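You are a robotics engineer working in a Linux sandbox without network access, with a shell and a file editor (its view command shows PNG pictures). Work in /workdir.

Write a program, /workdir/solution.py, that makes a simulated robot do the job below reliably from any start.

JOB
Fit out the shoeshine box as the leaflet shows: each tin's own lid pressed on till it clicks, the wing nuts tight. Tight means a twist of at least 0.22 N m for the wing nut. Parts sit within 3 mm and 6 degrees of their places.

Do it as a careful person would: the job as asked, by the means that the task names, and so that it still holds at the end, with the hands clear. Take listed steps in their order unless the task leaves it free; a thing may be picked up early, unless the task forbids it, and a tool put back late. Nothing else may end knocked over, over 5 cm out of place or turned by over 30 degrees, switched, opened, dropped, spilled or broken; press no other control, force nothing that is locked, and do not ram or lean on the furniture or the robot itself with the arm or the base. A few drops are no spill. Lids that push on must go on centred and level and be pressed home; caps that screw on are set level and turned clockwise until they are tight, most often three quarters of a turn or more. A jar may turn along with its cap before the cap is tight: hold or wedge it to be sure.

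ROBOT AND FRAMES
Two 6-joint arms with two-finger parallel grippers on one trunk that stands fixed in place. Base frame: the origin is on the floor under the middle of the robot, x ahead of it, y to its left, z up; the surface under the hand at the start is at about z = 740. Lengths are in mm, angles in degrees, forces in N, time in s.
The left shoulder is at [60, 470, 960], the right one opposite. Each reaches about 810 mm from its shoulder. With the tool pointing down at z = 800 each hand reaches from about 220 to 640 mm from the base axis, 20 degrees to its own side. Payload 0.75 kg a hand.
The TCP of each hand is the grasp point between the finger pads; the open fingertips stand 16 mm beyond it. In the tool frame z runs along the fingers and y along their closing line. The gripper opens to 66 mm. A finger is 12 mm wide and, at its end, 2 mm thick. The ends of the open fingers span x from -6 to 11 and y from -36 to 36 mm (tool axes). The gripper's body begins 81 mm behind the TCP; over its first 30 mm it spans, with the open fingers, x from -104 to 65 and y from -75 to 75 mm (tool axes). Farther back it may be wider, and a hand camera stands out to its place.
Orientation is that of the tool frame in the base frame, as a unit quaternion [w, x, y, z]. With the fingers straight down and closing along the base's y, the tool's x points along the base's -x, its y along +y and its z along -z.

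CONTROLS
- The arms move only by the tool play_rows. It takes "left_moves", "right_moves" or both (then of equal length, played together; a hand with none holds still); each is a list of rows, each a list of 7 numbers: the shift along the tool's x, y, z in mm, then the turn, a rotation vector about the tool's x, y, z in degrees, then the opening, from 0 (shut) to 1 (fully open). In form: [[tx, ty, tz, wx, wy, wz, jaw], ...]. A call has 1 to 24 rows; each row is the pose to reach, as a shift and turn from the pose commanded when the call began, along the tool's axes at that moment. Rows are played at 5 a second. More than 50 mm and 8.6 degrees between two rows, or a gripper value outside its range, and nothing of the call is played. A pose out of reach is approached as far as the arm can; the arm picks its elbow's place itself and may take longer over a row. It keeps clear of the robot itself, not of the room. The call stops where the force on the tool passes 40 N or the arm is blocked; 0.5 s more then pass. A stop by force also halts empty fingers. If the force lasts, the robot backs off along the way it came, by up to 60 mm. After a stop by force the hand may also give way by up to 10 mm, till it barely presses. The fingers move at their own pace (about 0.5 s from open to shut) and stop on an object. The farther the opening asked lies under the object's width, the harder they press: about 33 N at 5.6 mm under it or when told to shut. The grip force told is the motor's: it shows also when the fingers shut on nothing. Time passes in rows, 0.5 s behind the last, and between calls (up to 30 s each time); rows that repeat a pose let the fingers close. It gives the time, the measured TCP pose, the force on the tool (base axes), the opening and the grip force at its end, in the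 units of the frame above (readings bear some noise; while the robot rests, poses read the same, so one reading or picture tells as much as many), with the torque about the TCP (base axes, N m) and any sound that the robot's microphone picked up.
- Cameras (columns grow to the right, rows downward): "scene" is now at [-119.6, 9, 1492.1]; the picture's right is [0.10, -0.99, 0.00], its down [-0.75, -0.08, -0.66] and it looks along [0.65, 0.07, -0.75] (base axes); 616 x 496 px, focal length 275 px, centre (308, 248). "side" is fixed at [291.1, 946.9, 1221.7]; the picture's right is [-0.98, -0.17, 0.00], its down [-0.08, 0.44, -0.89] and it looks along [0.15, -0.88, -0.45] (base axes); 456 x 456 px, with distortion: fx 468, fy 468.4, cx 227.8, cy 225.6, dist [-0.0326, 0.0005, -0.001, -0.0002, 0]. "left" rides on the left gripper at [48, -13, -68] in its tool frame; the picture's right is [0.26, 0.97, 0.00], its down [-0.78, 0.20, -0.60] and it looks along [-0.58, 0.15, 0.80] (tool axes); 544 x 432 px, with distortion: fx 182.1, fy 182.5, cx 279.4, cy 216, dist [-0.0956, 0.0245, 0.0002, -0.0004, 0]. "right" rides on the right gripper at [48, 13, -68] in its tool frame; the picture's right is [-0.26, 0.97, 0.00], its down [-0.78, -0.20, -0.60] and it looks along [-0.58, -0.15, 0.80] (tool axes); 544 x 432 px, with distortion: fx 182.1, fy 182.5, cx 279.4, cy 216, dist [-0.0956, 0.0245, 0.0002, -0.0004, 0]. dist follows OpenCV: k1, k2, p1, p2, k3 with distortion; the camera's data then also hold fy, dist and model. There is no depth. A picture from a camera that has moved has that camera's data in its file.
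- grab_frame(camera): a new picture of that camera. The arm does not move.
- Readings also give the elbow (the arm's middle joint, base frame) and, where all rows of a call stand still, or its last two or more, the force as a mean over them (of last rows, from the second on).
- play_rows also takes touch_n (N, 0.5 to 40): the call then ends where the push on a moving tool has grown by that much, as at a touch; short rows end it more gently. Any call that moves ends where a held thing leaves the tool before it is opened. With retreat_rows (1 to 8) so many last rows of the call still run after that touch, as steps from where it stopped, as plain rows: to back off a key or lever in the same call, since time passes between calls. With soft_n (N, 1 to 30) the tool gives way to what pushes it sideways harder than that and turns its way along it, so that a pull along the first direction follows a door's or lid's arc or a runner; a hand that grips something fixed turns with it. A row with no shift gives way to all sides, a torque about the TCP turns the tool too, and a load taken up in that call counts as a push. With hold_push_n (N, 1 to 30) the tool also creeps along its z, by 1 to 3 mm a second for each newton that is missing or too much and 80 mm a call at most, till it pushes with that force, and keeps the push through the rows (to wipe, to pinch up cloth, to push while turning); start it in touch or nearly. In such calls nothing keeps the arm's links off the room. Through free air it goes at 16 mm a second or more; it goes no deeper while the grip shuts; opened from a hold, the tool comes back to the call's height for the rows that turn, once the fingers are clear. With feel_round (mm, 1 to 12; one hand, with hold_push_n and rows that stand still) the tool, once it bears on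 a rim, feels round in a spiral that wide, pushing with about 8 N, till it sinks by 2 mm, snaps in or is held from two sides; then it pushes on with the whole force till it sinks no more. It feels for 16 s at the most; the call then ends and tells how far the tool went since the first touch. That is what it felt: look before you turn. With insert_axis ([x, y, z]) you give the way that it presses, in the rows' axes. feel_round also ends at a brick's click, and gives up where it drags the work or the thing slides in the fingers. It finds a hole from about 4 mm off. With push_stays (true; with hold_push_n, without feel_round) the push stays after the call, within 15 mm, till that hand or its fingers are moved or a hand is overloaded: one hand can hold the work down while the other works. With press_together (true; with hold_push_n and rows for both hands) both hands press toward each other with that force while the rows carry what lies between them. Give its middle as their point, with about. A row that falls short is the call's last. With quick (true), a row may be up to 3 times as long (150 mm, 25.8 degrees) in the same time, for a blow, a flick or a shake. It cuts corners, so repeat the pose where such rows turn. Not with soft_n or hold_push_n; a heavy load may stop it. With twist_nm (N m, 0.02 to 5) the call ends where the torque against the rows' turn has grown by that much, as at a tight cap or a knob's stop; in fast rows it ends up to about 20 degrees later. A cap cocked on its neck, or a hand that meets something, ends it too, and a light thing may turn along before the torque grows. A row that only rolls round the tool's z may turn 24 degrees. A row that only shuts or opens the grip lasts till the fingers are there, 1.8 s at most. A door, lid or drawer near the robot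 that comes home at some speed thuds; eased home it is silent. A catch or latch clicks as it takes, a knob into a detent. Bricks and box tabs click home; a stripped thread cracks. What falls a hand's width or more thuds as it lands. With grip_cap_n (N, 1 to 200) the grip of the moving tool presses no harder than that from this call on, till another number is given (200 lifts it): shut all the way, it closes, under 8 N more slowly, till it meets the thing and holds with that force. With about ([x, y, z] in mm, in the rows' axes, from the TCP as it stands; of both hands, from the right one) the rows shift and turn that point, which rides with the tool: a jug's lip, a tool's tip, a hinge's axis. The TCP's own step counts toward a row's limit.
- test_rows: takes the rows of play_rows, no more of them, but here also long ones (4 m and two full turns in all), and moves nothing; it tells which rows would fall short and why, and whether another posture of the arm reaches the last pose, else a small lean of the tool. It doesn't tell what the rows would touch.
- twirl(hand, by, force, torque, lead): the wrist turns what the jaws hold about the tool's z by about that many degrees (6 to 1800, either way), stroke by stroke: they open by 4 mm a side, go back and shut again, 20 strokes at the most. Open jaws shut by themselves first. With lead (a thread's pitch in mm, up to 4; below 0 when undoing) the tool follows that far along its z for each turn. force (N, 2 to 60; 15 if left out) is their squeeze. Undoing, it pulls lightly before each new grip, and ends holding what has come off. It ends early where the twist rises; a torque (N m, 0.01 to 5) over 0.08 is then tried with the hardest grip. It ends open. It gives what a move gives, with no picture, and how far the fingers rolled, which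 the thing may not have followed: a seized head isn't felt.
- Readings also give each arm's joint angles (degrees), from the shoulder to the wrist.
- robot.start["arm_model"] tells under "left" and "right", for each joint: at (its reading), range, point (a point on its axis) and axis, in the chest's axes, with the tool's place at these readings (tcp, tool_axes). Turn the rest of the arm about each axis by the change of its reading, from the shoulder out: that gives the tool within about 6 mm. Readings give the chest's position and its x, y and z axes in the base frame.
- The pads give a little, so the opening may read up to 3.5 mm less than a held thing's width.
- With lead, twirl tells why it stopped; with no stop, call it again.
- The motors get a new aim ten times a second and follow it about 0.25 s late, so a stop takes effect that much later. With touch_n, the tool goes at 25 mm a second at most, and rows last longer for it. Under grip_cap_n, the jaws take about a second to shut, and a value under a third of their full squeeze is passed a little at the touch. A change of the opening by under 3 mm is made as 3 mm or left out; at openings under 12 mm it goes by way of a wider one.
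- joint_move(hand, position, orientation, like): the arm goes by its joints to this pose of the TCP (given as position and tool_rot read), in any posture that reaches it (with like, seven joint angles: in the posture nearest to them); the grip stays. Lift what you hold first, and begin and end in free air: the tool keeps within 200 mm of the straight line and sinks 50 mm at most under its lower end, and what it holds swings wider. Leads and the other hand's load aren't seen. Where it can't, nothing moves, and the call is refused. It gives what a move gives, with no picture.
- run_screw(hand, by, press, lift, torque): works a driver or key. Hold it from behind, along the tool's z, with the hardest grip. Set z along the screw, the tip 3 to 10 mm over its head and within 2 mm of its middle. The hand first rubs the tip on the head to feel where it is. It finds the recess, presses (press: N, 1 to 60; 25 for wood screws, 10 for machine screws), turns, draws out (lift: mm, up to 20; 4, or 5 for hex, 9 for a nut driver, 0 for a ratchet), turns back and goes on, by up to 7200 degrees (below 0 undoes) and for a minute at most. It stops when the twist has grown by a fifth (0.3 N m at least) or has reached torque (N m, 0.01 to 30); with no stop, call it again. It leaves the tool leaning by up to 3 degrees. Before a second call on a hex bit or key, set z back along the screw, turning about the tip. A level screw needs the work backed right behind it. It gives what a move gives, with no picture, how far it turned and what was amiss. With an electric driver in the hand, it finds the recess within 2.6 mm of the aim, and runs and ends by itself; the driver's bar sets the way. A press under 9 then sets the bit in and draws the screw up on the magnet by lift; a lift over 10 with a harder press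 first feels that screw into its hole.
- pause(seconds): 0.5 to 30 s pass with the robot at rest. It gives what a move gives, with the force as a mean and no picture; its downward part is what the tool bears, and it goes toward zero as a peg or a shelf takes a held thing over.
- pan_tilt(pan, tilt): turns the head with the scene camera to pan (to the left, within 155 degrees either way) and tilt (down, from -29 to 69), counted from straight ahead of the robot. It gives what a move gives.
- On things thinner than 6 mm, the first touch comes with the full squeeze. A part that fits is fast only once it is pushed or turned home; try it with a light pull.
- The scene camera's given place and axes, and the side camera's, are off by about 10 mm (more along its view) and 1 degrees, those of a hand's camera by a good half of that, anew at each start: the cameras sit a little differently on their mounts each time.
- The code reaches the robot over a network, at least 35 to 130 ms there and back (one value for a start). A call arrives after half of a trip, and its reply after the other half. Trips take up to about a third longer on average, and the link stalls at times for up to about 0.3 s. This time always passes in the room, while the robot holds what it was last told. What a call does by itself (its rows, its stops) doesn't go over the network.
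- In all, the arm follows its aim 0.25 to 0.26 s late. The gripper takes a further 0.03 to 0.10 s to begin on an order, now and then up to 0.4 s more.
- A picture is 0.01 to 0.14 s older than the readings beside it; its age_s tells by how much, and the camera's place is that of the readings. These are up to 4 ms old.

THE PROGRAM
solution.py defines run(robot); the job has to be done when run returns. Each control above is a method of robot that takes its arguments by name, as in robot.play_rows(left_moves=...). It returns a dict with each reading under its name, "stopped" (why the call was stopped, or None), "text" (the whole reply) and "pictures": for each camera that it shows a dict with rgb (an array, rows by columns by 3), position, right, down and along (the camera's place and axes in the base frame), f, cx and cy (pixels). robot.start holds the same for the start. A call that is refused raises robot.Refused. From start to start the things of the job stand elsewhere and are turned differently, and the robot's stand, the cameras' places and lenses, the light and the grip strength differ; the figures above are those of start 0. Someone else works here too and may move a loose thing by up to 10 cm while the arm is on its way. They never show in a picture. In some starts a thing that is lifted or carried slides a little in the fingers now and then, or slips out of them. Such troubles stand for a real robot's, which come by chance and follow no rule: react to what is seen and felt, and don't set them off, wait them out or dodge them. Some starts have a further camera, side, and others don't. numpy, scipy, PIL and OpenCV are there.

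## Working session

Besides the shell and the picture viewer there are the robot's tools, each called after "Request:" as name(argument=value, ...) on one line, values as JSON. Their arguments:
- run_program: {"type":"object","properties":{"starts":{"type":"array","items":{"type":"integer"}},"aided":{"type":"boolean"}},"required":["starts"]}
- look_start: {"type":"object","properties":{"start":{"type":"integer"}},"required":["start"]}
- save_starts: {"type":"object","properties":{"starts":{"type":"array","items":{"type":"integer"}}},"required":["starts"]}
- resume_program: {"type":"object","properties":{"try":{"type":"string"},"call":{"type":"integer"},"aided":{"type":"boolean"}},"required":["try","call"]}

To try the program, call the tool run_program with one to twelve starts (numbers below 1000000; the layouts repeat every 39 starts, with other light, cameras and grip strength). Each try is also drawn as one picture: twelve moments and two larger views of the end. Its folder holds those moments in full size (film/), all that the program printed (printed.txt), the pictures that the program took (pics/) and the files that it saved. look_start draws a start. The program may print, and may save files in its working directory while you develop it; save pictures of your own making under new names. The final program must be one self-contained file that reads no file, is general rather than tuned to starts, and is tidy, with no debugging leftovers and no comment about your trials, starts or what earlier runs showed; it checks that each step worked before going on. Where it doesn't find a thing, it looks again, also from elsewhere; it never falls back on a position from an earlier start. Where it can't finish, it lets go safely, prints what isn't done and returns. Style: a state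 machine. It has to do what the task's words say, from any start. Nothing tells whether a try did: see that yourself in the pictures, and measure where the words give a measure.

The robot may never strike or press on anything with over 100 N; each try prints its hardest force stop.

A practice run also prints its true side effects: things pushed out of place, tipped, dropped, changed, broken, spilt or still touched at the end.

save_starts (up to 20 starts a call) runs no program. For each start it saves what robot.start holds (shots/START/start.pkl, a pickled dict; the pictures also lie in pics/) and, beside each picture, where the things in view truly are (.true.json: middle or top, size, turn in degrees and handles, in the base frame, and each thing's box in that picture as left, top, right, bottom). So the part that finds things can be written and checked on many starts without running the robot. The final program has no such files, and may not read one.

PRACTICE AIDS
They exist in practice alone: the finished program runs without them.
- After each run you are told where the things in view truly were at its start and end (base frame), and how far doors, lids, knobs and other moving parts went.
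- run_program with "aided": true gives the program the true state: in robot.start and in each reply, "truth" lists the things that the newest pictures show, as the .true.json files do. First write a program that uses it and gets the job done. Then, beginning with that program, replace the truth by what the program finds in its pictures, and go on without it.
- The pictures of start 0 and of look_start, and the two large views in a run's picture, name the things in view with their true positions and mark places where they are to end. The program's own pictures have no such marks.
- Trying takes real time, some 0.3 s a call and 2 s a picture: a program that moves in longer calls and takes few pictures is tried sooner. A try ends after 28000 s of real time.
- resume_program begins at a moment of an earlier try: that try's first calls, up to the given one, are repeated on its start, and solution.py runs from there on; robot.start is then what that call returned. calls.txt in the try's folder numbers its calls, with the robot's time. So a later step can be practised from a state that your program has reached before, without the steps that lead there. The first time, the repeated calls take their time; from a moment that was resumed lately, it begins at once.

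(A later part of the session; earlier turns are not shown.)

Request:
run_program(starts=[282,283,284,285,286,287,288,289,290,291,292,293], aided=true)

```text
start 282: the program ran to its end; ended at 2111 s after 1148 calls; force stops 0; side effects: none; picture: runs/069_start282/film.png
truly, at the start (base frame, mm): shoeshine box middle [529.0, 47.0, 815.0], turned 73.0 degrees; long divider middle [483.0, -171.0, 764.0], turned 6.0 degrees; short divider middle [488.0, -212.0, 764.0], turned 6.0 degrees; short divider middle [492.0, -254.0, 764.0], turned 6.0 degrees; small black polish tin middle [510.0, 303.0, 751.0], turned -21.0 degrees; small brown polish tin middle [638.0, 301.0, 751.0], turned 31.0 degrees; small neutral polish tin middle [420.0, 307.0, 751.0], turned -101.0 degrees; blue-capped bottle middle [650.0, 447.0, 784.0], turned -118.0 degrees; red-capped bottle middle [426.0, 592.0, 784.0], turned 81.0 degrees; round dauber middle [572.0, -429.0, 782.0], turned 140.0 degrees; round dauber middle [717.0, -194.0, 782.0], turned -75.0 degrees; footrest bar middle [308.0, 37.0, 748.0], turned 80.0 degrees; rubber-topped foot pad middle [659.0, -309.0, 753.0], turned -105.0 degrees; black tin lid middle [289.0, 490.0, 745.0], turned -113.0 degrees; brown tin lid middle [282.0, 304.0, 745.0], turned -78.0 degrees; neutral tin lid middle [541.0, 460.0, 745.0], turned 27.0 degrees
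truly, at the end (base frame, mm): shoeshine box middle [420.0, 57.0, 815.0], turned 90.0 degrees; long divider middle [420.0, 58.0, 770.0], turned -90.0 degrees; short divider middle [420.0, 104.0, 770.0], turned 0.0 degrees; short divider middle [419.0, 10.0, 770.0], turned 180.0 degrees; small black polish tin middle [460.0, -39.0, 756.0], turned -88.0 degrees; small brown polish tin middle [459.0, 58.0, 756.0], turned 22.0 degrees; small neutral polish tin middle [459.0, 153.0, 756.0], turned -142.0 degrees; blue-capped bottle middle [380.0, -39.0, 789.0], turned 167.0 degrees; red-capped bottle middle [382.0, 153.0, 789.0], turned -116.0 degrees; round dauber middle [381.0, 79.0, 787.0], turned -166.0 degrees; round dauber middle [381.0, 36.0, 787.0], turned -120.0 degrees; footrest bar middle [420.0, 58.0, 870.0], turned 90.0 degrees; rubber-topped foot pad middle [420.0, 59.0, 878.0], turned -90.0 degrees; black tin lid middle [460.0, -39.0, 764.0], turned -67.0 degrees; brown tin lid middle [459.0, 58.0, 764.0], turned 50.0 degrees; neutral tin lid middle [459.0, 153.0, 764.0], turned -36.0 degrees
[68] MOVE_BOX: the left hand has no proper hold
[274] INSERT: a move was cut short: stopped in row 6 (left hand): the held thing left the tool; the commanded pose is now the measured one
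[1056] INSERT: the foot pad does not go in
[1120] INSERT: the foot pad does not go in
[1148] the box is fitted out
[1148] calls 1149 real 2826 cpu 445

start 283: the program ran to its end; ended at 1404 s after 907 calls; force stops 0; side effects: none; picture: runs/069_start283/film.png
truly, at the start (base frame, mm): shoeshine box middle [622.0, 68.0, 815.0], turned 18.0 degrees; long divider middle [523.0, -145.0, 764.0], turned 7.0 degrees; short divider middle [528.0, -186.0, 764.0], turned 7.0 degrees; short divider middle [534.0, -228.0, 764.0], turned 7.0 degrees; small black polish tin middle [701.0, 266.0, 751.0], turned 166.0 degrees; small brown polish tin middle [523.0, 484.0, 751.0], turned 172.0 degrees; small neutral polish tin middle [522.0, 347.0, 751.0], turned -17.0 degrees; blue-capped bottle middle [609.0, 544.0, 784.0], turned -149.0 degrees; red-capped bottle middle [536.0, 256.0, 784.0], turned 124.0 degrees; round dauber middle [719.0, -193.0, 782.0], turned 160.0 degrees; round dauber middle [574.0, -471.0, 782.0], turned 128.0 degrees; footrest bar middle [381.0, 88.0, 748.0], turned -88.0 degrees; rubber-topped foot pad middle [439.0, -375.0, 760.0], turned 141.0 degrees; black tin lid middle [622.0, 393.0, 745.0], turned -95.0 degrees; brown tin lid middle [392.0, 321.0, 745.0], turned -171.0 degrees; neutral tin lid middle [398.0, 473.0, 745.0], turned 163.0 degrees
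truly, at the end (base frame, mm): shoeshine box middle [424.0, 44.0, 815.0], turned -85.0 degrees; long divider middle [424.0, 44.0, 770.0], turned 95.0 degrees; short divider middle [420.0, 91.0, 770.0], turned 5.0 degrees; short divider middle [428.0, -4.0, 770.0], turned 5.0 degrees; small black polish tin middle [377.0, 135.0, 756.0], turned -164.0 degrees; small brown polish tin middle [385.0, 40.0, 756.0], turned 152.0 degrees; small neutral polish tin middle [393.0, -55.0, 756.0], turned -76.0 degrees; blue-capped bottle middle [454.0, 142.0, 789.0], turned 122.0 degrees; red-capped bottle middle [471.0, -48.0, 789.0], turned 45.0 degrees; round dauber middle [461.0, 68.0, 787.0], turned 156.0 degrees; round dauber middle [465.0, 26.0, 787.0], turned 148.0 degrees; footrest bar middle [423.0, 44.0, 870.0], turned -85.0 degrees; rubber-topped foot pad middle [424.0, 44.0, 878.0], turned -85.0 degrees; black tin lid middle [377.0, 135.0, 764.0], turned -54.0 degrees; brown tin lid middle [385.0, 40.0, 764.0], turned -166.0 degrees; neutral tin lid middle [393.0, -55.0, 764.0], turned 59.0 degrees
[124] INSERT: the right arm can't reach there
[907] the box is fitted out
[907] calls 908 real 1742 cpu 172

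start 284: the program ran to its end; ended at 1681 s after 1039 calls; force stops 0; side effects: none; picture: runs/069_start284/film.png
truly, at the start (base frame, mm): shoeshine box middle [523.0, 55.0, 815.0], turned -96.0 degrees; long divider middle [461.0, -152.0, 764.0], turned -3.0 degrees; short divider middle [459.0, -194.0, 764.0], turned -3.0 degrees; short divider middle [456.0, -236.0, 764.0], turned -3.0 degrees; small black polish tin middle [458.0, 389.0, 751.0], turned -120.0 degrees; small brown polish tin middle [319.0, 474.0, 751.0], turned 88.0 degrees; small neutral polish tin middle [430.0, 274.0, 751.0], turned -84.0 degrees; blue-capped bottle middle [609.0, 269.0, 784.0], turned 132.0 degrees; red-capped bottle middle [499.0, 303.0, 784.0], turned 98.0 degrees; round dauber middle [596.0, -246.0, 782.0], turned -56.0 degrees; round dauber middle [487.0, -412.0, 782.0], turned 0.0 degrees; footrest bar middle [301.0, 226.0, 748.0], turned 103.0 degrees; rubber-topped foot pad middle [383.0, -412.0, 756.0], turned 50.0 degrees; black tin lid middle [504.0, 562.0, 745.0], turned 89.0 degrees; brown tin lid middle [611.0, 354.0, 745.0], turned 32.0 degrees; neutral tin lid middle [659.0, 483.0, 745.0], turned 110.0 degrees
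truly, at the end (base frame, mm): shoeshine box middle [479.0, 85.0, 815.0], turned -104.0 degrees; long divider middle [479.0, 85.0, 770.0], turned 76.0 degrees; short divider middle [490.0, 131.0, 770.0], turned -14.0 degrees; short divider middle [467.0, 39.0, 770.0], turned 166.0 degrees; small black polish tin middle [464.0, 186.0, 756.0], turned 70.0 degrees; small brown polish tin middle [440.0, 95.0, 756.0], turned -96.0 degrees; small neutral polish tin middle [418.0, 1.0, 756.0], turned -169.0 degrees; blue-capped bottle middle [540.0, 167.0, 789.0], turned 48.0 degrees; red-capped bottle middle [493.0, -17.0, 789.0], turned 180.0 degrees; round dauber middle [522.0, 95.0, 787.0], turned -74.0 degrees; round dauber middle [511.0, 55.0, 787.0], turned -8.0 degrees; footrest bar middle [479.0, 85.0, 870.0], turned -104.0 degrees; rubber-topped foot pad middle [479.0, 84.0, 878.0], turned 76.0 degrees; black tin lid middle [464.0, 186.0, 764.0], turned 47.0 degrees; brown tin lid middle [440.0, 95.0, 764.0], turned 2.0 degrees; neutral tin lid middle [418.0, 1.0, 764.0], turned 27.0 degrees
[169] INSERT: the right arm can't reach there
[273] INSERT: the right arm can't reach there
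[1039] the box is fitted out
[1039] calls 1040 real 1898 cpu 172

start 285: the program ran to its end; ended at 1719 s after 1011 calls; force stops 0; side effects: none; picture: runs/069_start285/film.png
truly, at the start (base frame, mm): shoeshine box middle [571.0, -12.0, 815.0], turned -138.0 degrees; long divider middle [505.0, -220.0, 764.0], turned 0.0 degrees; short divider middle [505.0, -262.0, 764.0], turned 0.0 degrees; short divider middle [505.0, -304.0, 764.0], turned 0.0 degrees; small black polish tin middle [474.0, 236.0, 751.0], turned 25.0 degrees; small brown polish tin middle [524.0, 406.0, 751.0], turned -19.0 degrees; small neutral polish tin middle [586.0, 236.0, 751.0], turned 82.0 degrees; blue-capped bottle middle [743.0, 349.0, 784.0], turned -64.0 degrees; red-capped bottle middle [658.0, 287.0, 784.0], turned 66.0 degrees; round dauber middle [740.0, -294.0, 782.0], turned -169.0 degrees; round dauber middle [623.0, -495.0, 782.0], turned -111.0 degrees; footrest bar middle [355.0, 0.0, 748.0], turned -90.0 degrees; rubber-topped foot pad middle [455.0, -403.0, 760.0], turned -1.0 degrees; black tin lid middle [351.0, 422.0, 745.0], turned -158.0 degrees; brown tin lid middle [370.0, 234.0, 745.0], turned 62.0 degrees; neutral tin lid middle [347.0, 327.0, 745.0], turned -99.0 degrees
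truly, at the end (base frame, mm): shoeshine box middle [430.0, 9.0, 815.0], turned -88.0 degrees; long divider middle [429.0, 9.0, 770.0], turned -88.0 degrees; short divider middle [428.0, 56.0, 770.0], turned 2.0 degrees; short divider middle [430.0, -38.0, 770.0], turned -178.0 degrees; small black polish tin middle [386.0, 102.0, 756.0], turned -132.0 degrees; small brown polish tin middle [390.0, 7.0, 756.0], turned -52.0 degrees; small neutral polish tin middle [394.0, -87.0, 756.0], turned 41.0 degrees; blue-capped bottle middle [466.0, 104.0, 789.0], turned -50.0 degrees; red-capped bottle middle [471.0, -86.0, 789.0], turned -2.0 degrees; round dauber middle [468.0, 31.0, 787.0], turned 177.0 degrees; round dauber middle [469.0, -10.0, 787.0], turned -63.0 degrees; footrest bar middle [430.0, 8.0, 870.0], turned 92.0 degrees; rubber-topped foot pad middle [429.0, 8.0, 878.0], turned -88.0 degrees; black tin lid middle [386.0, 102.0, 764.0], turned 155.0 degrees; brown tin lid middle [390.0, 7.0, 764.0], turned 149.0 degrees; neutral tin lid middle [394.0, -87.0, 764.0], turned -29.0 degrees
[221] APPROACH: the black tin is not where it was
[1011] the box is fitted out
[1011] calls 1012 real 2110 cpu 307

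start 286: the program ran to its end; ended at 1512 s after 977 calls; force stops 0; side effects: none; picture: runs/069_start286/film.png
truly, at the start (base frame, mm): shoeshine box middle [567.0, -14.0, 815.0], turned -94.0 degrees; long divider middle [533.0, -218.0, 764.0], turned 2.0 degrees; short divider middle [535.0, -260.0, 764.0], turned 2.0 degrees; short divider middle [536.0, -302.0, 764.0], turned 2.0 degrees; small black polish tin middle [505.0, 238.0, 751.0], turned -125.0 degrees; small brown polish tin middle [614.0, 279.0, 751.0], turned -63.0 degrees; small neutral polish tin middle [449.0, 339.0, 751.0], turned 87.0 degrees; blue-capped bottle middle [775.0, 288.0, 784.0], turned 7.0 degrees; red-capped bottle middle [542.0, 369.0, 784.0], turned -64.0 degrees; round dauber middle [523.0, -504.0, 782.0], turned -9.0 degrees; round dauber middle [710.0, -358.0, 782.0], turned -48.0 degrees; footrest bar middle [345.0, 5.0, 748.0], turned -95.0 degrees; rubber-topped foot pad middle [345.0, -328.0, 753.0], turned 70.0 degrees; black tin lid middle [368.0, 389.0, 745.0], turned 99.0 degrees; brown tin lid middle [362.0, 267.0, 745.0], turned 105.0 degrees; neutral tin lid middle [590.0, 474.0, 745.0], turned 82.0 degrees
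truly, at the end (base frame, mm): shoeshine box middle [426.0, 23.0, 815.0], turned -83.0 degrees; long divider middle [426.0, 23.0, 770.0], turned 97.0 degrees; short divider middle [420.0, 69.0, 770.0], turned 7.0 degrees; short divider middle [433.0, -24.0, 770.0], turned 7.0 degrees; small black polish tin middle [375.0, 113.0, 756.0], turned 62.0 degrees; small brown polish tin middle [387.0, 17.0, 756.0], turned -71.0 degrees; small neutral polish tin middle [400.0, -77.0, 756.0], turned 26.0 degrees; blue-capped bottle middle [453.0, 121.0, 789.0], turned 59.0 degrees; red-capped bottle middle [475.0, -66.0, 789.0], turned -142.0 degrees; round dauber middle [467.0, 7.0, 787.0], turned 3.0 degrees; round dauber middle [462.0, 48.0, 787.0], turned -6.0 degrees; footrest bar middle [426.0, 23.0, 870.0], turned 97.0 degrees; rubber-topped foot pad middle [426.0, 23.0, 878.0], turned -83.0 degrees; black tin lid middle [375.0, 113.0, 764.0], turned 87.0 degrees; brown tin lid middle [387.0, 17.0, 764.0], turned 71.0 degrees; neutral tin lid middle [400.0, -77.0, 764.0], turned 8.0 degrees
[284] PICK: a move was cut short: stopped in row 6 (left hand): the held thing left the tool; the commanded pose is now the measured one
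[977] the box is fitted out
[977] calls 978 real 1931 cpu 229

start 287: the program ran to its end; ended at 1497 s after 990 calls; force stops 0; side effects: none; picture: runs/069_start287/film.png
truly, at the start (base frame, mm): shoeshine box middle [573.0, -3.0, 815.0], turned -6.0 degrees; long divider middle [488.0, -224.0, 764.0], turned -3.0 degrees; short divider middle [486.0, -266.0, 764.0], turned -3.0 degrees; short divider middle [483.0, -308.0, 764.0], turned -3.0 degrees; small black polish tin middle [481.0, 541.0, 751.0], turned 72.0 degrees; small brown polish tin middle [630.0, 431.0, 751.0], turned -27.0 degrees; small neutral polish tin middle [488.0, 175.0, 751.0], turned 40.0 degrees; blue-capped bottle middle [679.0, 338.0, 784.0], turned 22.0 degrees; red-capped bottle middle [587.0, 196.0, 784.0], turned 165.0 degrees; round dauber middle [515.0, -469.0, 782.0], turned 142.0 degrees; round dauber middle [755.0, -240.0, 782.0], turned 13.0 degrees; footrest bar middle [359.0, -3.0, 748.0], turned -91.0 degrees; rubber-topped foot pad middle [605.0, -484.0, 756.0], turned 74.0 degrees; black tin lid middle [370.0, 405.0, 745.0], turned -99.0 degrees; brown tin lid middle [389.0, 223.0, 745.0], turned -151.0 degrees; neutral tin lid middle [500.0, 301.0, 745.0], turned 83.0 degrees
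truly, at the end (base frame, mm): shoeshine box middle [422.0, 30.0, 815.0], turned -83.0 degrees; long divider middle [422.0, 30.0, 770.0], turned 97.0 degrees; short divider middle [416.0, 76.0, 770.0], turned 7.0 degrees; short divider middle [428.0, -17.0, 770.0], turned -173.0 degrees; small black polish tin middle [372.0, 119.0, 756.0], turned -67.0 degrees; small brown polish tin middle [382.0, 25.0, 756.0], turned -161.0 degrees; small neutral polish tin middle [395.0, -70.0, 756.0], turned -34.0 degrees; blue-capped bottle middle [450.0, 128.0, 789.0], turned 39.0 degrees; red-capped bottle middle [471.0, -61.0, 789.0], turned 116.0 degrees; round dauber middle [463.0, 13.0, 787.0], turned 149.0 degrees; round dauber middle [458.0, 55.0, 787.0], turned 20.0 degrees; footrest bar middle [421.0, 30.0, 870.0], turned -83.0 degrees; rubber-topped foot pad middle [420.0, 30.0, 878.0], turned 97.0 degrees; black tin lid middle [372.0, 119.0, 764.0], turned -124.0 degrees; brown tin lid middle [382.0, 25.0, 764.0], turned 179.0 degrees; neutral tin lid middle [395.0, -70.0, 764.0], turned 15.0 degrees
[990] the box is fitted out
[990] calls 991 real 1770 cpu 151

start 288: the program ran to its end; ended at 1547 s after 978 calls; force stops 0; side effects: none; picture: runs/069_start288/film.png
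truly, at the start (base frame, mm): shoeshine box middle [610.0, 72.0, 815.0], turned -91.0 degrees; long divider middle [552.0, -159.0, 764.0], turned 9.0 degrees; short divider middle [558.0, -201.0, 764.0], turned 9.0 degrees; short divider middle [565.0, -242.0, 764.0], turned 9.0 degrees; small black polish tin middle [408.0, 287.0, 751.0], turned 92.0 degrees; small brown polish tin middle [430.0, 375.0, 751.0], turned -116.0 degrees; small neutral polish tin middle [417.0, -23.0, 751.0], turned -20.0 degrees; blue-capped bottle middle [611.0, 371.0, 784.0], turned 57.0 degrees; red-capped bottle middle [324.0, 403.0, 784.0], turned 94.0 degrees; round dauber middle [345.0, -282.0, 782.0], turned 167.0 degrees; round dauber middle [721.0, -280.0, 782.0], turned 93.0 degrees; footrest bar middle [297.0, 81.0, 748.0], turned -91.0 degrees; rubber-topped foot pad middle [458.0, -436.0, 753.0], turned 9.0 degrees; black tin lid middle [314.0, 519.0, 745.0], turned 151.0 degrees; brown tin lid middle [373.0, 172.0, 745.0], turned 88.0 degrees; neutral tin lid middle [525.0, 443.0, 745.0], turned 26.0 degrees
truly, at the end (base frame, mm): shoeshine box middle [430.0, 42.0, 815.0], turned -82.0 degrees; long divider middle [429.0, 42.0, 770.0], turned 98.0 degrees; short divider middle [423.0, 89.0, 770.0], turned 8.0 degrees; short divider middle [435.0, -5.0, 770.0], turned 8.0 degrees; small black polish tin middle [377.0, 130.0, 756.0], turned -45.0 degrees; small brown polish tin middle [391.0, 38.0, 756.0], turned 27.0 degrees; small neutral polish tin middle [404.0, -57.0, 756.0], turned -116.0 degrees; blue-capped bottle middle [455.0, 141.0, 789.0], turned 121.0 degrees; red-capped bottle middle [481.0, -47.0, 789.0], turned -7.0 degrees; round dauber middle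 [465.0, 68.0, 787.0], turned 130.0 degrees; round dauber middle [471.0, 27.0, 787.0], turned 99.0 degrees; footrest bar middle [430.0, 42.0, 870.0], turned -82.0 degrees; rubber-topped foot pad middle [429.0, 41.0, 878.0], turned -82.0 degrees; black tin lid middle [377.0, 130.0, 764.0], turned -72.0 degrees; brown tin lid middle [391.0, 38.0, 764.0], turned 59.0 degrees; neutral tin lid middle [404.0, -57.0, 764.0], turned -111.0 degrees
[75] PLAN: there is no room for the box
[800] PICK: a move was cut short: stopped in row 5 (right hand): the held thing left the tool; the commanded pose is now the measured one
[978] the box is fitted out
[978] calls 979 real 1805 cpu 190

start 289: the program ran to its end; ended at 1698 s after 1010 calls; force stops 0; side effects: none; picture: runs/069_start289/film.png
truly, at the start (base frame, mm): shoeshine box middle [492.0, 50.0, 815.0], turned -90.0 degrees; long divider middle [473.0, -178.0, 764.0], turned -8.0 degrees; short divider middle [468.0, -220.0, 764.0], turned -8.0 degrees; short divider middle [462.0, -262.0, 764.0], turned -8.0 degrees; small black polish tin middle [420.0, 395.0, 751.0], turned -170.0 degrees; small brown polish tin middle [436.0, 532.0, 751.0], turned -154.0 degrees; small neutral polish tin middle [384.0, 294.0, 751.0], turned 156.0 degrees; blue-capped bottle middle [470.0, 290.0, 784.0], turned -160.0 degrees; red-capped bottle middle [318.0, 423.0, 784.0], turned 143.0 degrees; round dauber middle [619.0, -276.0, 782.0], turned -160.0 degrees; round dauber middle [612.0, -86.0, 782.0], turned -138.0 degrees; footrest bar middle [285.0, 21.0, 748.0], turned -90.0 degrees; rubber-topped foot pad middle [710.0, -412.0, 753.0], turned -72.0 degrees; black tin lid middle [316.0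, 540.0, 745.0], turned 52.0 degrees; brown tin lid middle [633.0, 345.0, 745.0], turned 119.0 degrees; neutral tin lid middle [520.0, 399.0, 745.0], turned 23.0 degrees
truly, at the end (base frame, mm): shoeshine box middle [454.0, 63.0, 815.0], turned -103.0 degrees; long divider middle [454.0, 63.0, 770.0], turned 77.0 degrees; short divider middle [465.0, 109.0, 770.0], turned -13.0 degrees; short divider middle [444.0, 17.0, 770.0], turned -13.0 degrees; small black polish tin middle [437.0, 163.0, 756.0], turned 23.0 degrees; small brown polish tin middle [417.0, 71.0, 756.0], turned -161.0 degrees; small neutral polish tin middle [396.0, -23.0, 756.0], turned 68.0 degrees; blue-capped bottle middle [514.0, 148.0, 789.0], turned 32.0 degrees; red-capped bottle middle [472.0, -40.0, 789.0], turned 46.0 degrees; round dauber middle [488.0, 34.0, 787.0], turned -162.0 degrees; round dauber middle [497.0, 75.0, 787.0], turned -96.0 degrees; footrest bar middle [455.0, 62.0, 870.0], turned 78.0 degrees; rubber-topped foot pad middle [455.0, 62.0, 878.0], turned 77.0 degrees; black tin lid middle [437.0, 163.0, 764.0], turned -35.0 degrees; brown tin lid middle [417.0, 71.0, 764.0], turned 76.0 degrees; neutral tin lid middle [396.0, -23.0, 764.0], turned -70.0 degrees
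[1010] the box is fitted out
[1010] calls 1011 real 2104 cpu 260

start 290: the program ran to its end; ended at 1550 s after 1007 calls; force stops 0; side effects: none; picture: runs/069_start290/film.png
truly, at the start (base frame, mm): shoeshine box middle [592.0, 46.0, 815.0], turned -83.0 degrees; long divider middle [434.0, -158.0, 764.0], turned 0.0 degrees; short divider middle [434.0, -200.0, 764.0], turned 0.0 degrees; short divider middle [434.0, -242.0, 764.0], turned 0.0 degrees; small black polish tin middle [588.0, 342.0, 751.0], turned -115.0 degrees; small brown polish tin middle [384.0, 474.0, 751.0], turned 102.0 degrees; small neutral polish tin middle [402.0, 26.0, 751.0], turned 94.0 degrees; blue-capped bottle middle [667.0, 272.0, 784.0], turned -179.0 degrees; red-capped bottle middle [680.0, 397.0, 784.0], turned 158.0 degrees; round dauber middle [575.0, -357.0, 782.0], turned -101.0 degrees; round dauber middle [568.0, -261.0, 782.0], turned -45.0 degrees; footrest bar middle [306.0, 64.0, 748.0], turned -91.0 degrees; rubber-topped foot pad middle [339.0, -428.0, 756.0], turned -103.0 degrees; black tin lid middle [421.0, 182.0, 745.0], turned 149.0 degrees; brown tin lid middle [294.0, 288.0, 745.0], turned 19.0 degrees; neutral tin lid middle [478.0, 393.0, 745.0], turned -105.0 degrees
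truly, at the end (base frame, mm): shoeshine box middle [465.0, 84.0, 815.0], turned -97.0 degrees; long divider middle [465.0, 84.0, 770.0], turned 83.0 degrees; short divider middle [471.0, 131.0, 770.0], turned -7.0 degrees; short divider middle [459.0, 37.0, 770.0], turned -7.0 degrees; small black polish tin middle [438.0, 183.0, 756.0], turned 3.0 degrees; small brown polish tin middle [425.0, 89.0, 756.0], turned -30.0 degrees; small neutral polish tin middle [416.0, -6.0, 756.0], turned -47.0 degrees; blue-capped bottle middle [515.0, 173.0, 789.0], turned -166.0 degrees; red-capped bottle middle [492.0, -15.0, 789.0], turned 96.0 degrees; round dauber middle [502.0, 58.0, 787.0], turned -108.0 degrees; round dauber middle [506.0, 100.0, 787.0], turned -56.0 degrees; footrest bar middle [465.0, 84.0, 870.0], turned 83.0 degrees; rubber-topped foot pad middle [465.0, 84.0, 878.0], turned 83.0 degrees; black tin lid middle [438.0, 183.0, 764.0], turned 106.0 degrees; brown tin lid middle [425.0, 89.0, 764.0], turned 52.0 degrees; neutral tin lid middle [416.0, -6.0, 764.0], turned 138.0 degrees
[1007] the box is fitted out
[1007] calls 1008 real 1766 cpu 142

start 291: the program ran to its end; ended at 1505 s after 937 calls; force stops 0; side effects: none; picture: runs/069_start291/film.png
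truly, at the start (base frame, mm): shoeshine box middle [561.0, -81.0, 815.0], turned -5.0 degrees; long divider middle [462.0, -233.0, 764.0], turned 3.0 degrees; short divider middle [464.0, -275.0, 764.0], turned 3.0 degrees; short divider middle [466.0, -316.0, 764.0], turned 3.0 degrees; small black polish tin middle [587.0, 291.0, 751.0], turned 80.0 degrees; small brown polish tin middle [584.0, 463.0, 751.0], turned 63.0 degrees; small neutral polish tin middle [454.0, 200.0, 751.0], turned 21.0 degrees; blue-capped bottle middle [505.0, 72.0, 784.0], turned -32.0 degrees; red-capped bottle middle [654.0, 181.0, 784.0], turned -20.0 degrees; round dauber middle [706.0, -378.0, 782.0], turned 83.0 degrees; round dauber middle [715.0, -463.0, 782.0], turned 54.0 degrees; footrest bar middle [355.0, 0.0, 748.0], turned -90.0 degrees; rubber-topped foot pad middle [395.0, -461.0, 754.0], turned 165.0 degrees; black tin lid middle [479.0, 317.0, 745.0], turned -40.0 degrees; brown tin lid middle [353.0, 245.0, 745.0], turned -65.0 degrees; neutral tin lid middle [614.0, 79.0, 745.0], turned -8.0 degrees
truly, at the end (base frame, mm): shoeshine box middle [423.0, 14.0, 815.0], turned -87.0 degrees; long divider middle [423.0, 14.0, 770.0], turned 93.0 degrees; short divider middle [421.0, 61.0, 770.0], turned -177.0 degrees; short divider middle [426.0, -33.0, 770.0], turned -177.0 degrees; small black polish tin middle [379.0, 108.0, 756.0], turned -154.0 degrees; small brown polish tin middle [383.0, 12.0, 756.0], turned 31.0 degrees; small neutral polish tin middle [390.0, -84.0, 756.0], turned -56.0 degrees; blue-capped bottle middle [458.0, 111.0, 789.0], turned -30.0 degrees; red-capped bottle middle [467.0, -79.0, 789.0], turned -14.0 degrees; round dauber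 middle [461.0, 37.0, 787.0], turned 117.0 degrees; round dauber middle [463.0, -5.0, 787.0], turned 69.0 degrees; footrest bar middle [423.0, 14.0, 870.0], turned -87.0 degrees; rubber-topped foot pad middle [423.0, 14.0, 878.0], turned -87.0 degrees; black tin lid middle [379.0, 108.0, 764.0], turned -32.0 degrees; brown tin lid middle [383.0, 12.0, 764.0], turned 166.0 degrees; neutral tin lid middle [390.0, -84.0, 764.0], turned -10.0 degrees
[937] the box is fitted out
[937] calls 938 real 1709 cpu 143

start 292: the program ran to its end; ended at 1649 s after 1113 calls; force stops 0; side effects: none; picture: runs/069_start292/film.png
truly, at the start (base frame, mm): shoeshine box middle [568.0, 25.0, 815.0], turned -86.0 degrees; long divider middle [495.0, -176.0, 764.0], turned 0.0 degrees; short divider middle [495.0, -218.0, 764.0], turned 0.0 degrees; short divider middle [495.0, -260.0, 764.0], turned 0.0 degrees; small black polish tin middle [617.0, 287.0, 751.0], turned 76.0 degrees; small brown polish tin middle [391.0, 490.0, 751.0], turned -101.0 degrees; small neutral polish tin middle [344.0, 281.0, 751.0], turned -85.0 degrees; blue-capped bottle middle [277.0, 352.0, 784.0], turned -168.0 degrees; red-capped bottle middle [401.0, 209.0, 784.0], turned -162.0 degrees; round dauber middle [380.0, 22.0, 782.0], turned 38.0 degrees; round dauber middle [612.0, -266.0, 782.0], turned 46.0 degrees; footrest bar middle [281.0, 48.0, 748.0], turned -94.0 degrees; rubber-topped foot pad middle [477.0, -456.0, 753.0], turned -41.0 degrees; black tin lid middle [286.0, 560.0, 745.0], turned -177.0 degrees; brown tin lid middle [554.0, 415.0, 745.0], turned -36.0 degrees; neutral tin lid middle [483.0, 286.0, 745.0], turned -155.0 degrees
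truly, at the end (base frame, mm): shoeshine box middle [426.0, 62.0, 815.0], turned -77.0 degrees; long divider middle [427.0, 63.0, 770.0], turned 103.0 degrees; short divider middle [416.0, 109.0, 770.0], turned 13.0 degrees; short divider middle [437.0, 17.0, 770.0], turned 13.0 degrees; small black polish tin middle [367.0, 146.0, 756.0], turned 169.0 degrees; small brown polish tin middle [388.0, 55.0, 756.0], turned -128.0 degrees; small neutral polish tin middle [408.0, -39.0, 756.0], turned 18.0 degrees; blue-capped bottle middle [443.0, 165.0, 789.0], turned 116.0 degrees; red-capped bottle middle [486.0, -21.0, 789.0], turned 111.0 degrees; round dauber middle [460.0, 91.0, 787.0], turned -4.0 degrees; footrest bar middle [427.0, 62.0, 870.0], turned -77.0 degrees; rubber-topped foot pad middle [426.0, 62.0, 878.0], turned -77.0 degrees; black tin lid middle [367.0, 146.0, 764.0], turned 155.0 degrees; brown tin lid middle [388.0, 55.0, 764.0], turned -58.0 degrees; neutral tin lid middle [408.0, -39.0, 764.0], turned 158.0 degrees; wing nut middle [394.0, 207.0, 888.0], turned -80.0 degrees
[342] APPROACH: the black lid is not where it was
[702] INSERT: the dauber does not go in
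[1113] the box is fitted out
[1113] calls 1114 real 1888 cpu 172

start 293: the program ran to its end; ended at 1449 s after 866 calls; force stops 0; side effects: none; picture: runs/069_start293/film.png
truly, at the start (base frame, mm): shoeshine box middle [568.0, 119.0, 815.0], turned -171.0 degrees; long divider middle [466.0, -193.0, 764.0], turned -5.0 degrees; short divider middle [463.0, -235.0, 764.0], turned -5.0 degrees; short divider middle [459.0, -277.0, 764.0], turned -5.0 degrees; small black polish tin middle [571.0, 443.0, 751.0], turned 30.0 degrees; small brown polish tin middle [458.0, 423.0, 751.0], turned 51.0 degrees; small neutral polish tin middle [590.0, 342.0, 751.0], turned -156.0 degrees; blue-capped bottle middle [420.0, 558.0, 784.0], turned -96.0 degrees; red-capped bottle middle [688.0, 289.0, 784.0], turned -65.0 degrees; round dauber middle [697.0, -87.0, 782.0], turned 129.0 degrees; round dauber middle [730.0, -404.0, 782.0], turned 48.0 degrees; footrest bar middle [355.0, 50.0, 748.0], turned -90.0 degrees; rubber-topped foot pad middle [579.0, -454.0, 756.0], turned 116.0 degrees; black tin lid middle [324.0, 527.0, 745.0], turned 166.0 degrees; brown tin lid middle [463.0, 300.0, 745.0], turned -83.0 degrees; neutral tin lid middle [351.0, 421.0, 745.0], turned -68.0 degrees
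truly, at the end (base frame, mm): shoeshine box middle [391.0, 51.0, 815.0], turned -89.0 degrees; long divider middle [391.0, 51.0, 770.0], turned 91.0 degrees; short divider middle [391.0, 98.0, 770.0], turned 1.0 degrees; short divider middle [392.0, 4.0, 770.0], turned -179.0 degrees; small black polish tin middle [351.0, 145.0, 756.0], turned -171.0 degrees; small brown polish tin middle [352.0, 51.0, 756.0], turned 12.0 degrees; small neutral polish tin middle [354.0, -44.0, 756.0], turned 149.0 degrees; blue-capped bottle middle [429.0, 146.0, 789.0], turned 176.0 degrees; red-capped bottle middle [431.0, -45.0, 789.0], turned -117.0 degrees; round dauber middle [424.0, 70.0, 787.0], turned 119.0 degrees; round dauber middle [421.0, 27.0, 787.0], turned 77.0 degrees; footrest bar middle [391.0, 51.0, 870.0], turned 91.0 degrees; rubber-topped foot pad middle [579.0, -454.0, 756.0], turned 116.0 degrees; black tin lid middle [351.0, 145.0, 764.0], turned -38.0 degrees; brown tin lid middle [352.0, 51.0, 764.0], turned -118.0 degrees; neutral tin lid middle [354.0, -44.0, 764.0], turned 169.0 degrees
[805] SCREW: the box is not where it was
[824] SLIDE: no fingertip gets beside the wing nut
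[836] SLIDE: no fingertip gets beside the wing nut
[842] SLIDE: no fingertip gets beside the wing nut
[859] SLIDE: no fingertip gets beside the wing nut
[865] SLIDE: no fingertip gets beside the wing nut
[866] not done: nut, pad
[866] calls 867 real 1911 cpu 292
```

```bash
cd /workdir; cat runs/069_start293/trace.txt | awk -F'[][]' '{split($2,a,"-"); if (a[1]>=690 && a[1]<=826) print}' | cut -c1-200; grep MOVE_BOX runs/069_start293/trace.txt
```

```text
[691]   look l box 0.80/163 bar 0.94/83 nut 0.74/52 d (-0.1 -0.0 -0.1 0.0 -0.0 -18.7) seat (-0.0 -0.1 2.7) tilt 0.1 w49.5
[700]   look l box 0.80/167 bar 0.93/83 nut 0.75/53 d (0.0 -0.0 0.1 0.0 0.1 -11.3) seat (-0.1 -0.2 2.3) tilt 0.0 w49.5
[709]   look l box 0.78/161 bar 0.86/72 nut 0.76/54 d (-0.0 0.0 0.0 0.0 -0.0 -10.7) seat (-0.1 -0.2 1.9) tilt 0.0 w49.7
[717]   look l box 0.77/148 bar 0.91/83 nut 0.79/53 d (0.0 0.0 0.1 0.0 0.0 -19.4) seat (-0.0 -0.2 1.5) tilt 0.1 w49.7
[720]    !! play_rows stopped in row 12 (left hand): the torque grew by the amount asked; the commanded pose is now the measured one ['stopped in row 12 (left hand): the torque grew by the amount aske
[740]   look r box 0.70/132 d (-0.0 -0.2 -0.0 0.0 0.0 -0.1)  w0.0
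[742]   look r box 0.75/100 d (-0.1 -0.1 -0.0 0.0 0.0 -0.0)  w0.0
[747]    !! play_rows stopped in row 2 (left hand): the held thing left the tool; the commanded pose is now the measured one ['stopped in row 2 (left hand): the held thing left the tool; the commanded
[779]   tighten idle -0.06 from -0.05 to -0.43 in -52 deg False
[780]    !! play_rows stopped in row 1 (left hand): the held thing left the tool; the commanded pose is now the measured one ['stopped in row 1 (left hand): the held thing left the tool; the commanded
[785]   look l box 0.81/180 bar 0.94/77 nut 0.76/52 d (0.1 -0.0 -0.1 -0.0 0.0 -5.5) seat (-0.1 -0.1 1.1) tilt 0.1 w49.9
[789]    !! play_rows stopped in row 5 (left hand): the torque grew by the amount asked; the commanded pose is now the measured one ['stopped in row 5 (left hand): the torque grew by the amount asked;
[794]    !! play_rows stopped in row 1 (left hand): the held thing left the tool; the commanded pose is now the measured one ['stopped in row 1 (left hand): the held thing left the tool; the commanded
[801]   tighten idle -0.06 from 0.00 to -0.64 in -11 deg True
[805]   look l box 0.22/196 bar 0.12/118 nut 0.38/42 d (0.0 0.0 0.0 0.0 0.0 0.0) seat (-0.1 -0.1 1.0) tilt 0.1 w49.9
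== [805-805] t1237 cpu0 RECOVER -> LOOK_OVER 
== [805-807] t1241 cpu1 LOOK_OVER -> PLAN 
== [807-807] t1241 cpu0 PLAN -> VERIFY 
== [807-807] t1241 cpu0 VERIFY -> SCREW (0.2 1.0 0.1) 
[809]   look l box 0.84/123 bar 0.76/83 nut 0.76/34 d (-0.1 -0.1 -0.2 0.0 0.0 -0.1) seat (0.0 -0.1 0.8) tilt 0.0 w49.9
[816]    !! play_rows stopped in row 5 (left hand): the torque grew by the amount asked; the commanded pose is now the measured one ['stopped in row 5 (left hand): the torque grew by the amount asked;
[818]   tighten idle 0.12 from -0.18 to -0.86 in 1 deg True
[822]   look l box 0.72/164 bar 0.87/101 nut 0.66/33 d (0.1 -0.0 0.1 0.0 -0.0 -1.9) seat (-0.0 -0.1 0.8) tilt 0.0 w49.9
== [807-822] t1259 cpu1 SCREW -> LOOK_OVER (387.3 198.8 878.5) 
== [822-824] t1264 cpu0 LOOK_OVER -> PLAN 
== [824-824] t1264 cpu1 PLAN -> SLIDE 
== [824-824] t1264 cpu0 SLIDE -> RECOVER 
== [824-824] t1264 cpu0 RECOVER -> LOOK_OVER 
== [824-825] t1264 cpu0 LOOK_OVER -> PLAN missing ['wing nut']
== [825-825] t1264 cpu0 PLAN -> TRACE 
== [825-834] t1299 cpu25 TRACE -> LOOK_OVER 
== [52-52] t117 cpu1 PLAN -> MOVE_BOX (565.5 121.0) -171 -> (420.0 50.0) -75 pull 9
== [52-82] t162 cpu3 MOVE_BOX -> LOOK_OVER (418.4 50.4) -74.5 true [421.0, 50.0, 815.0] yaw -75.0 tilt 0
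```

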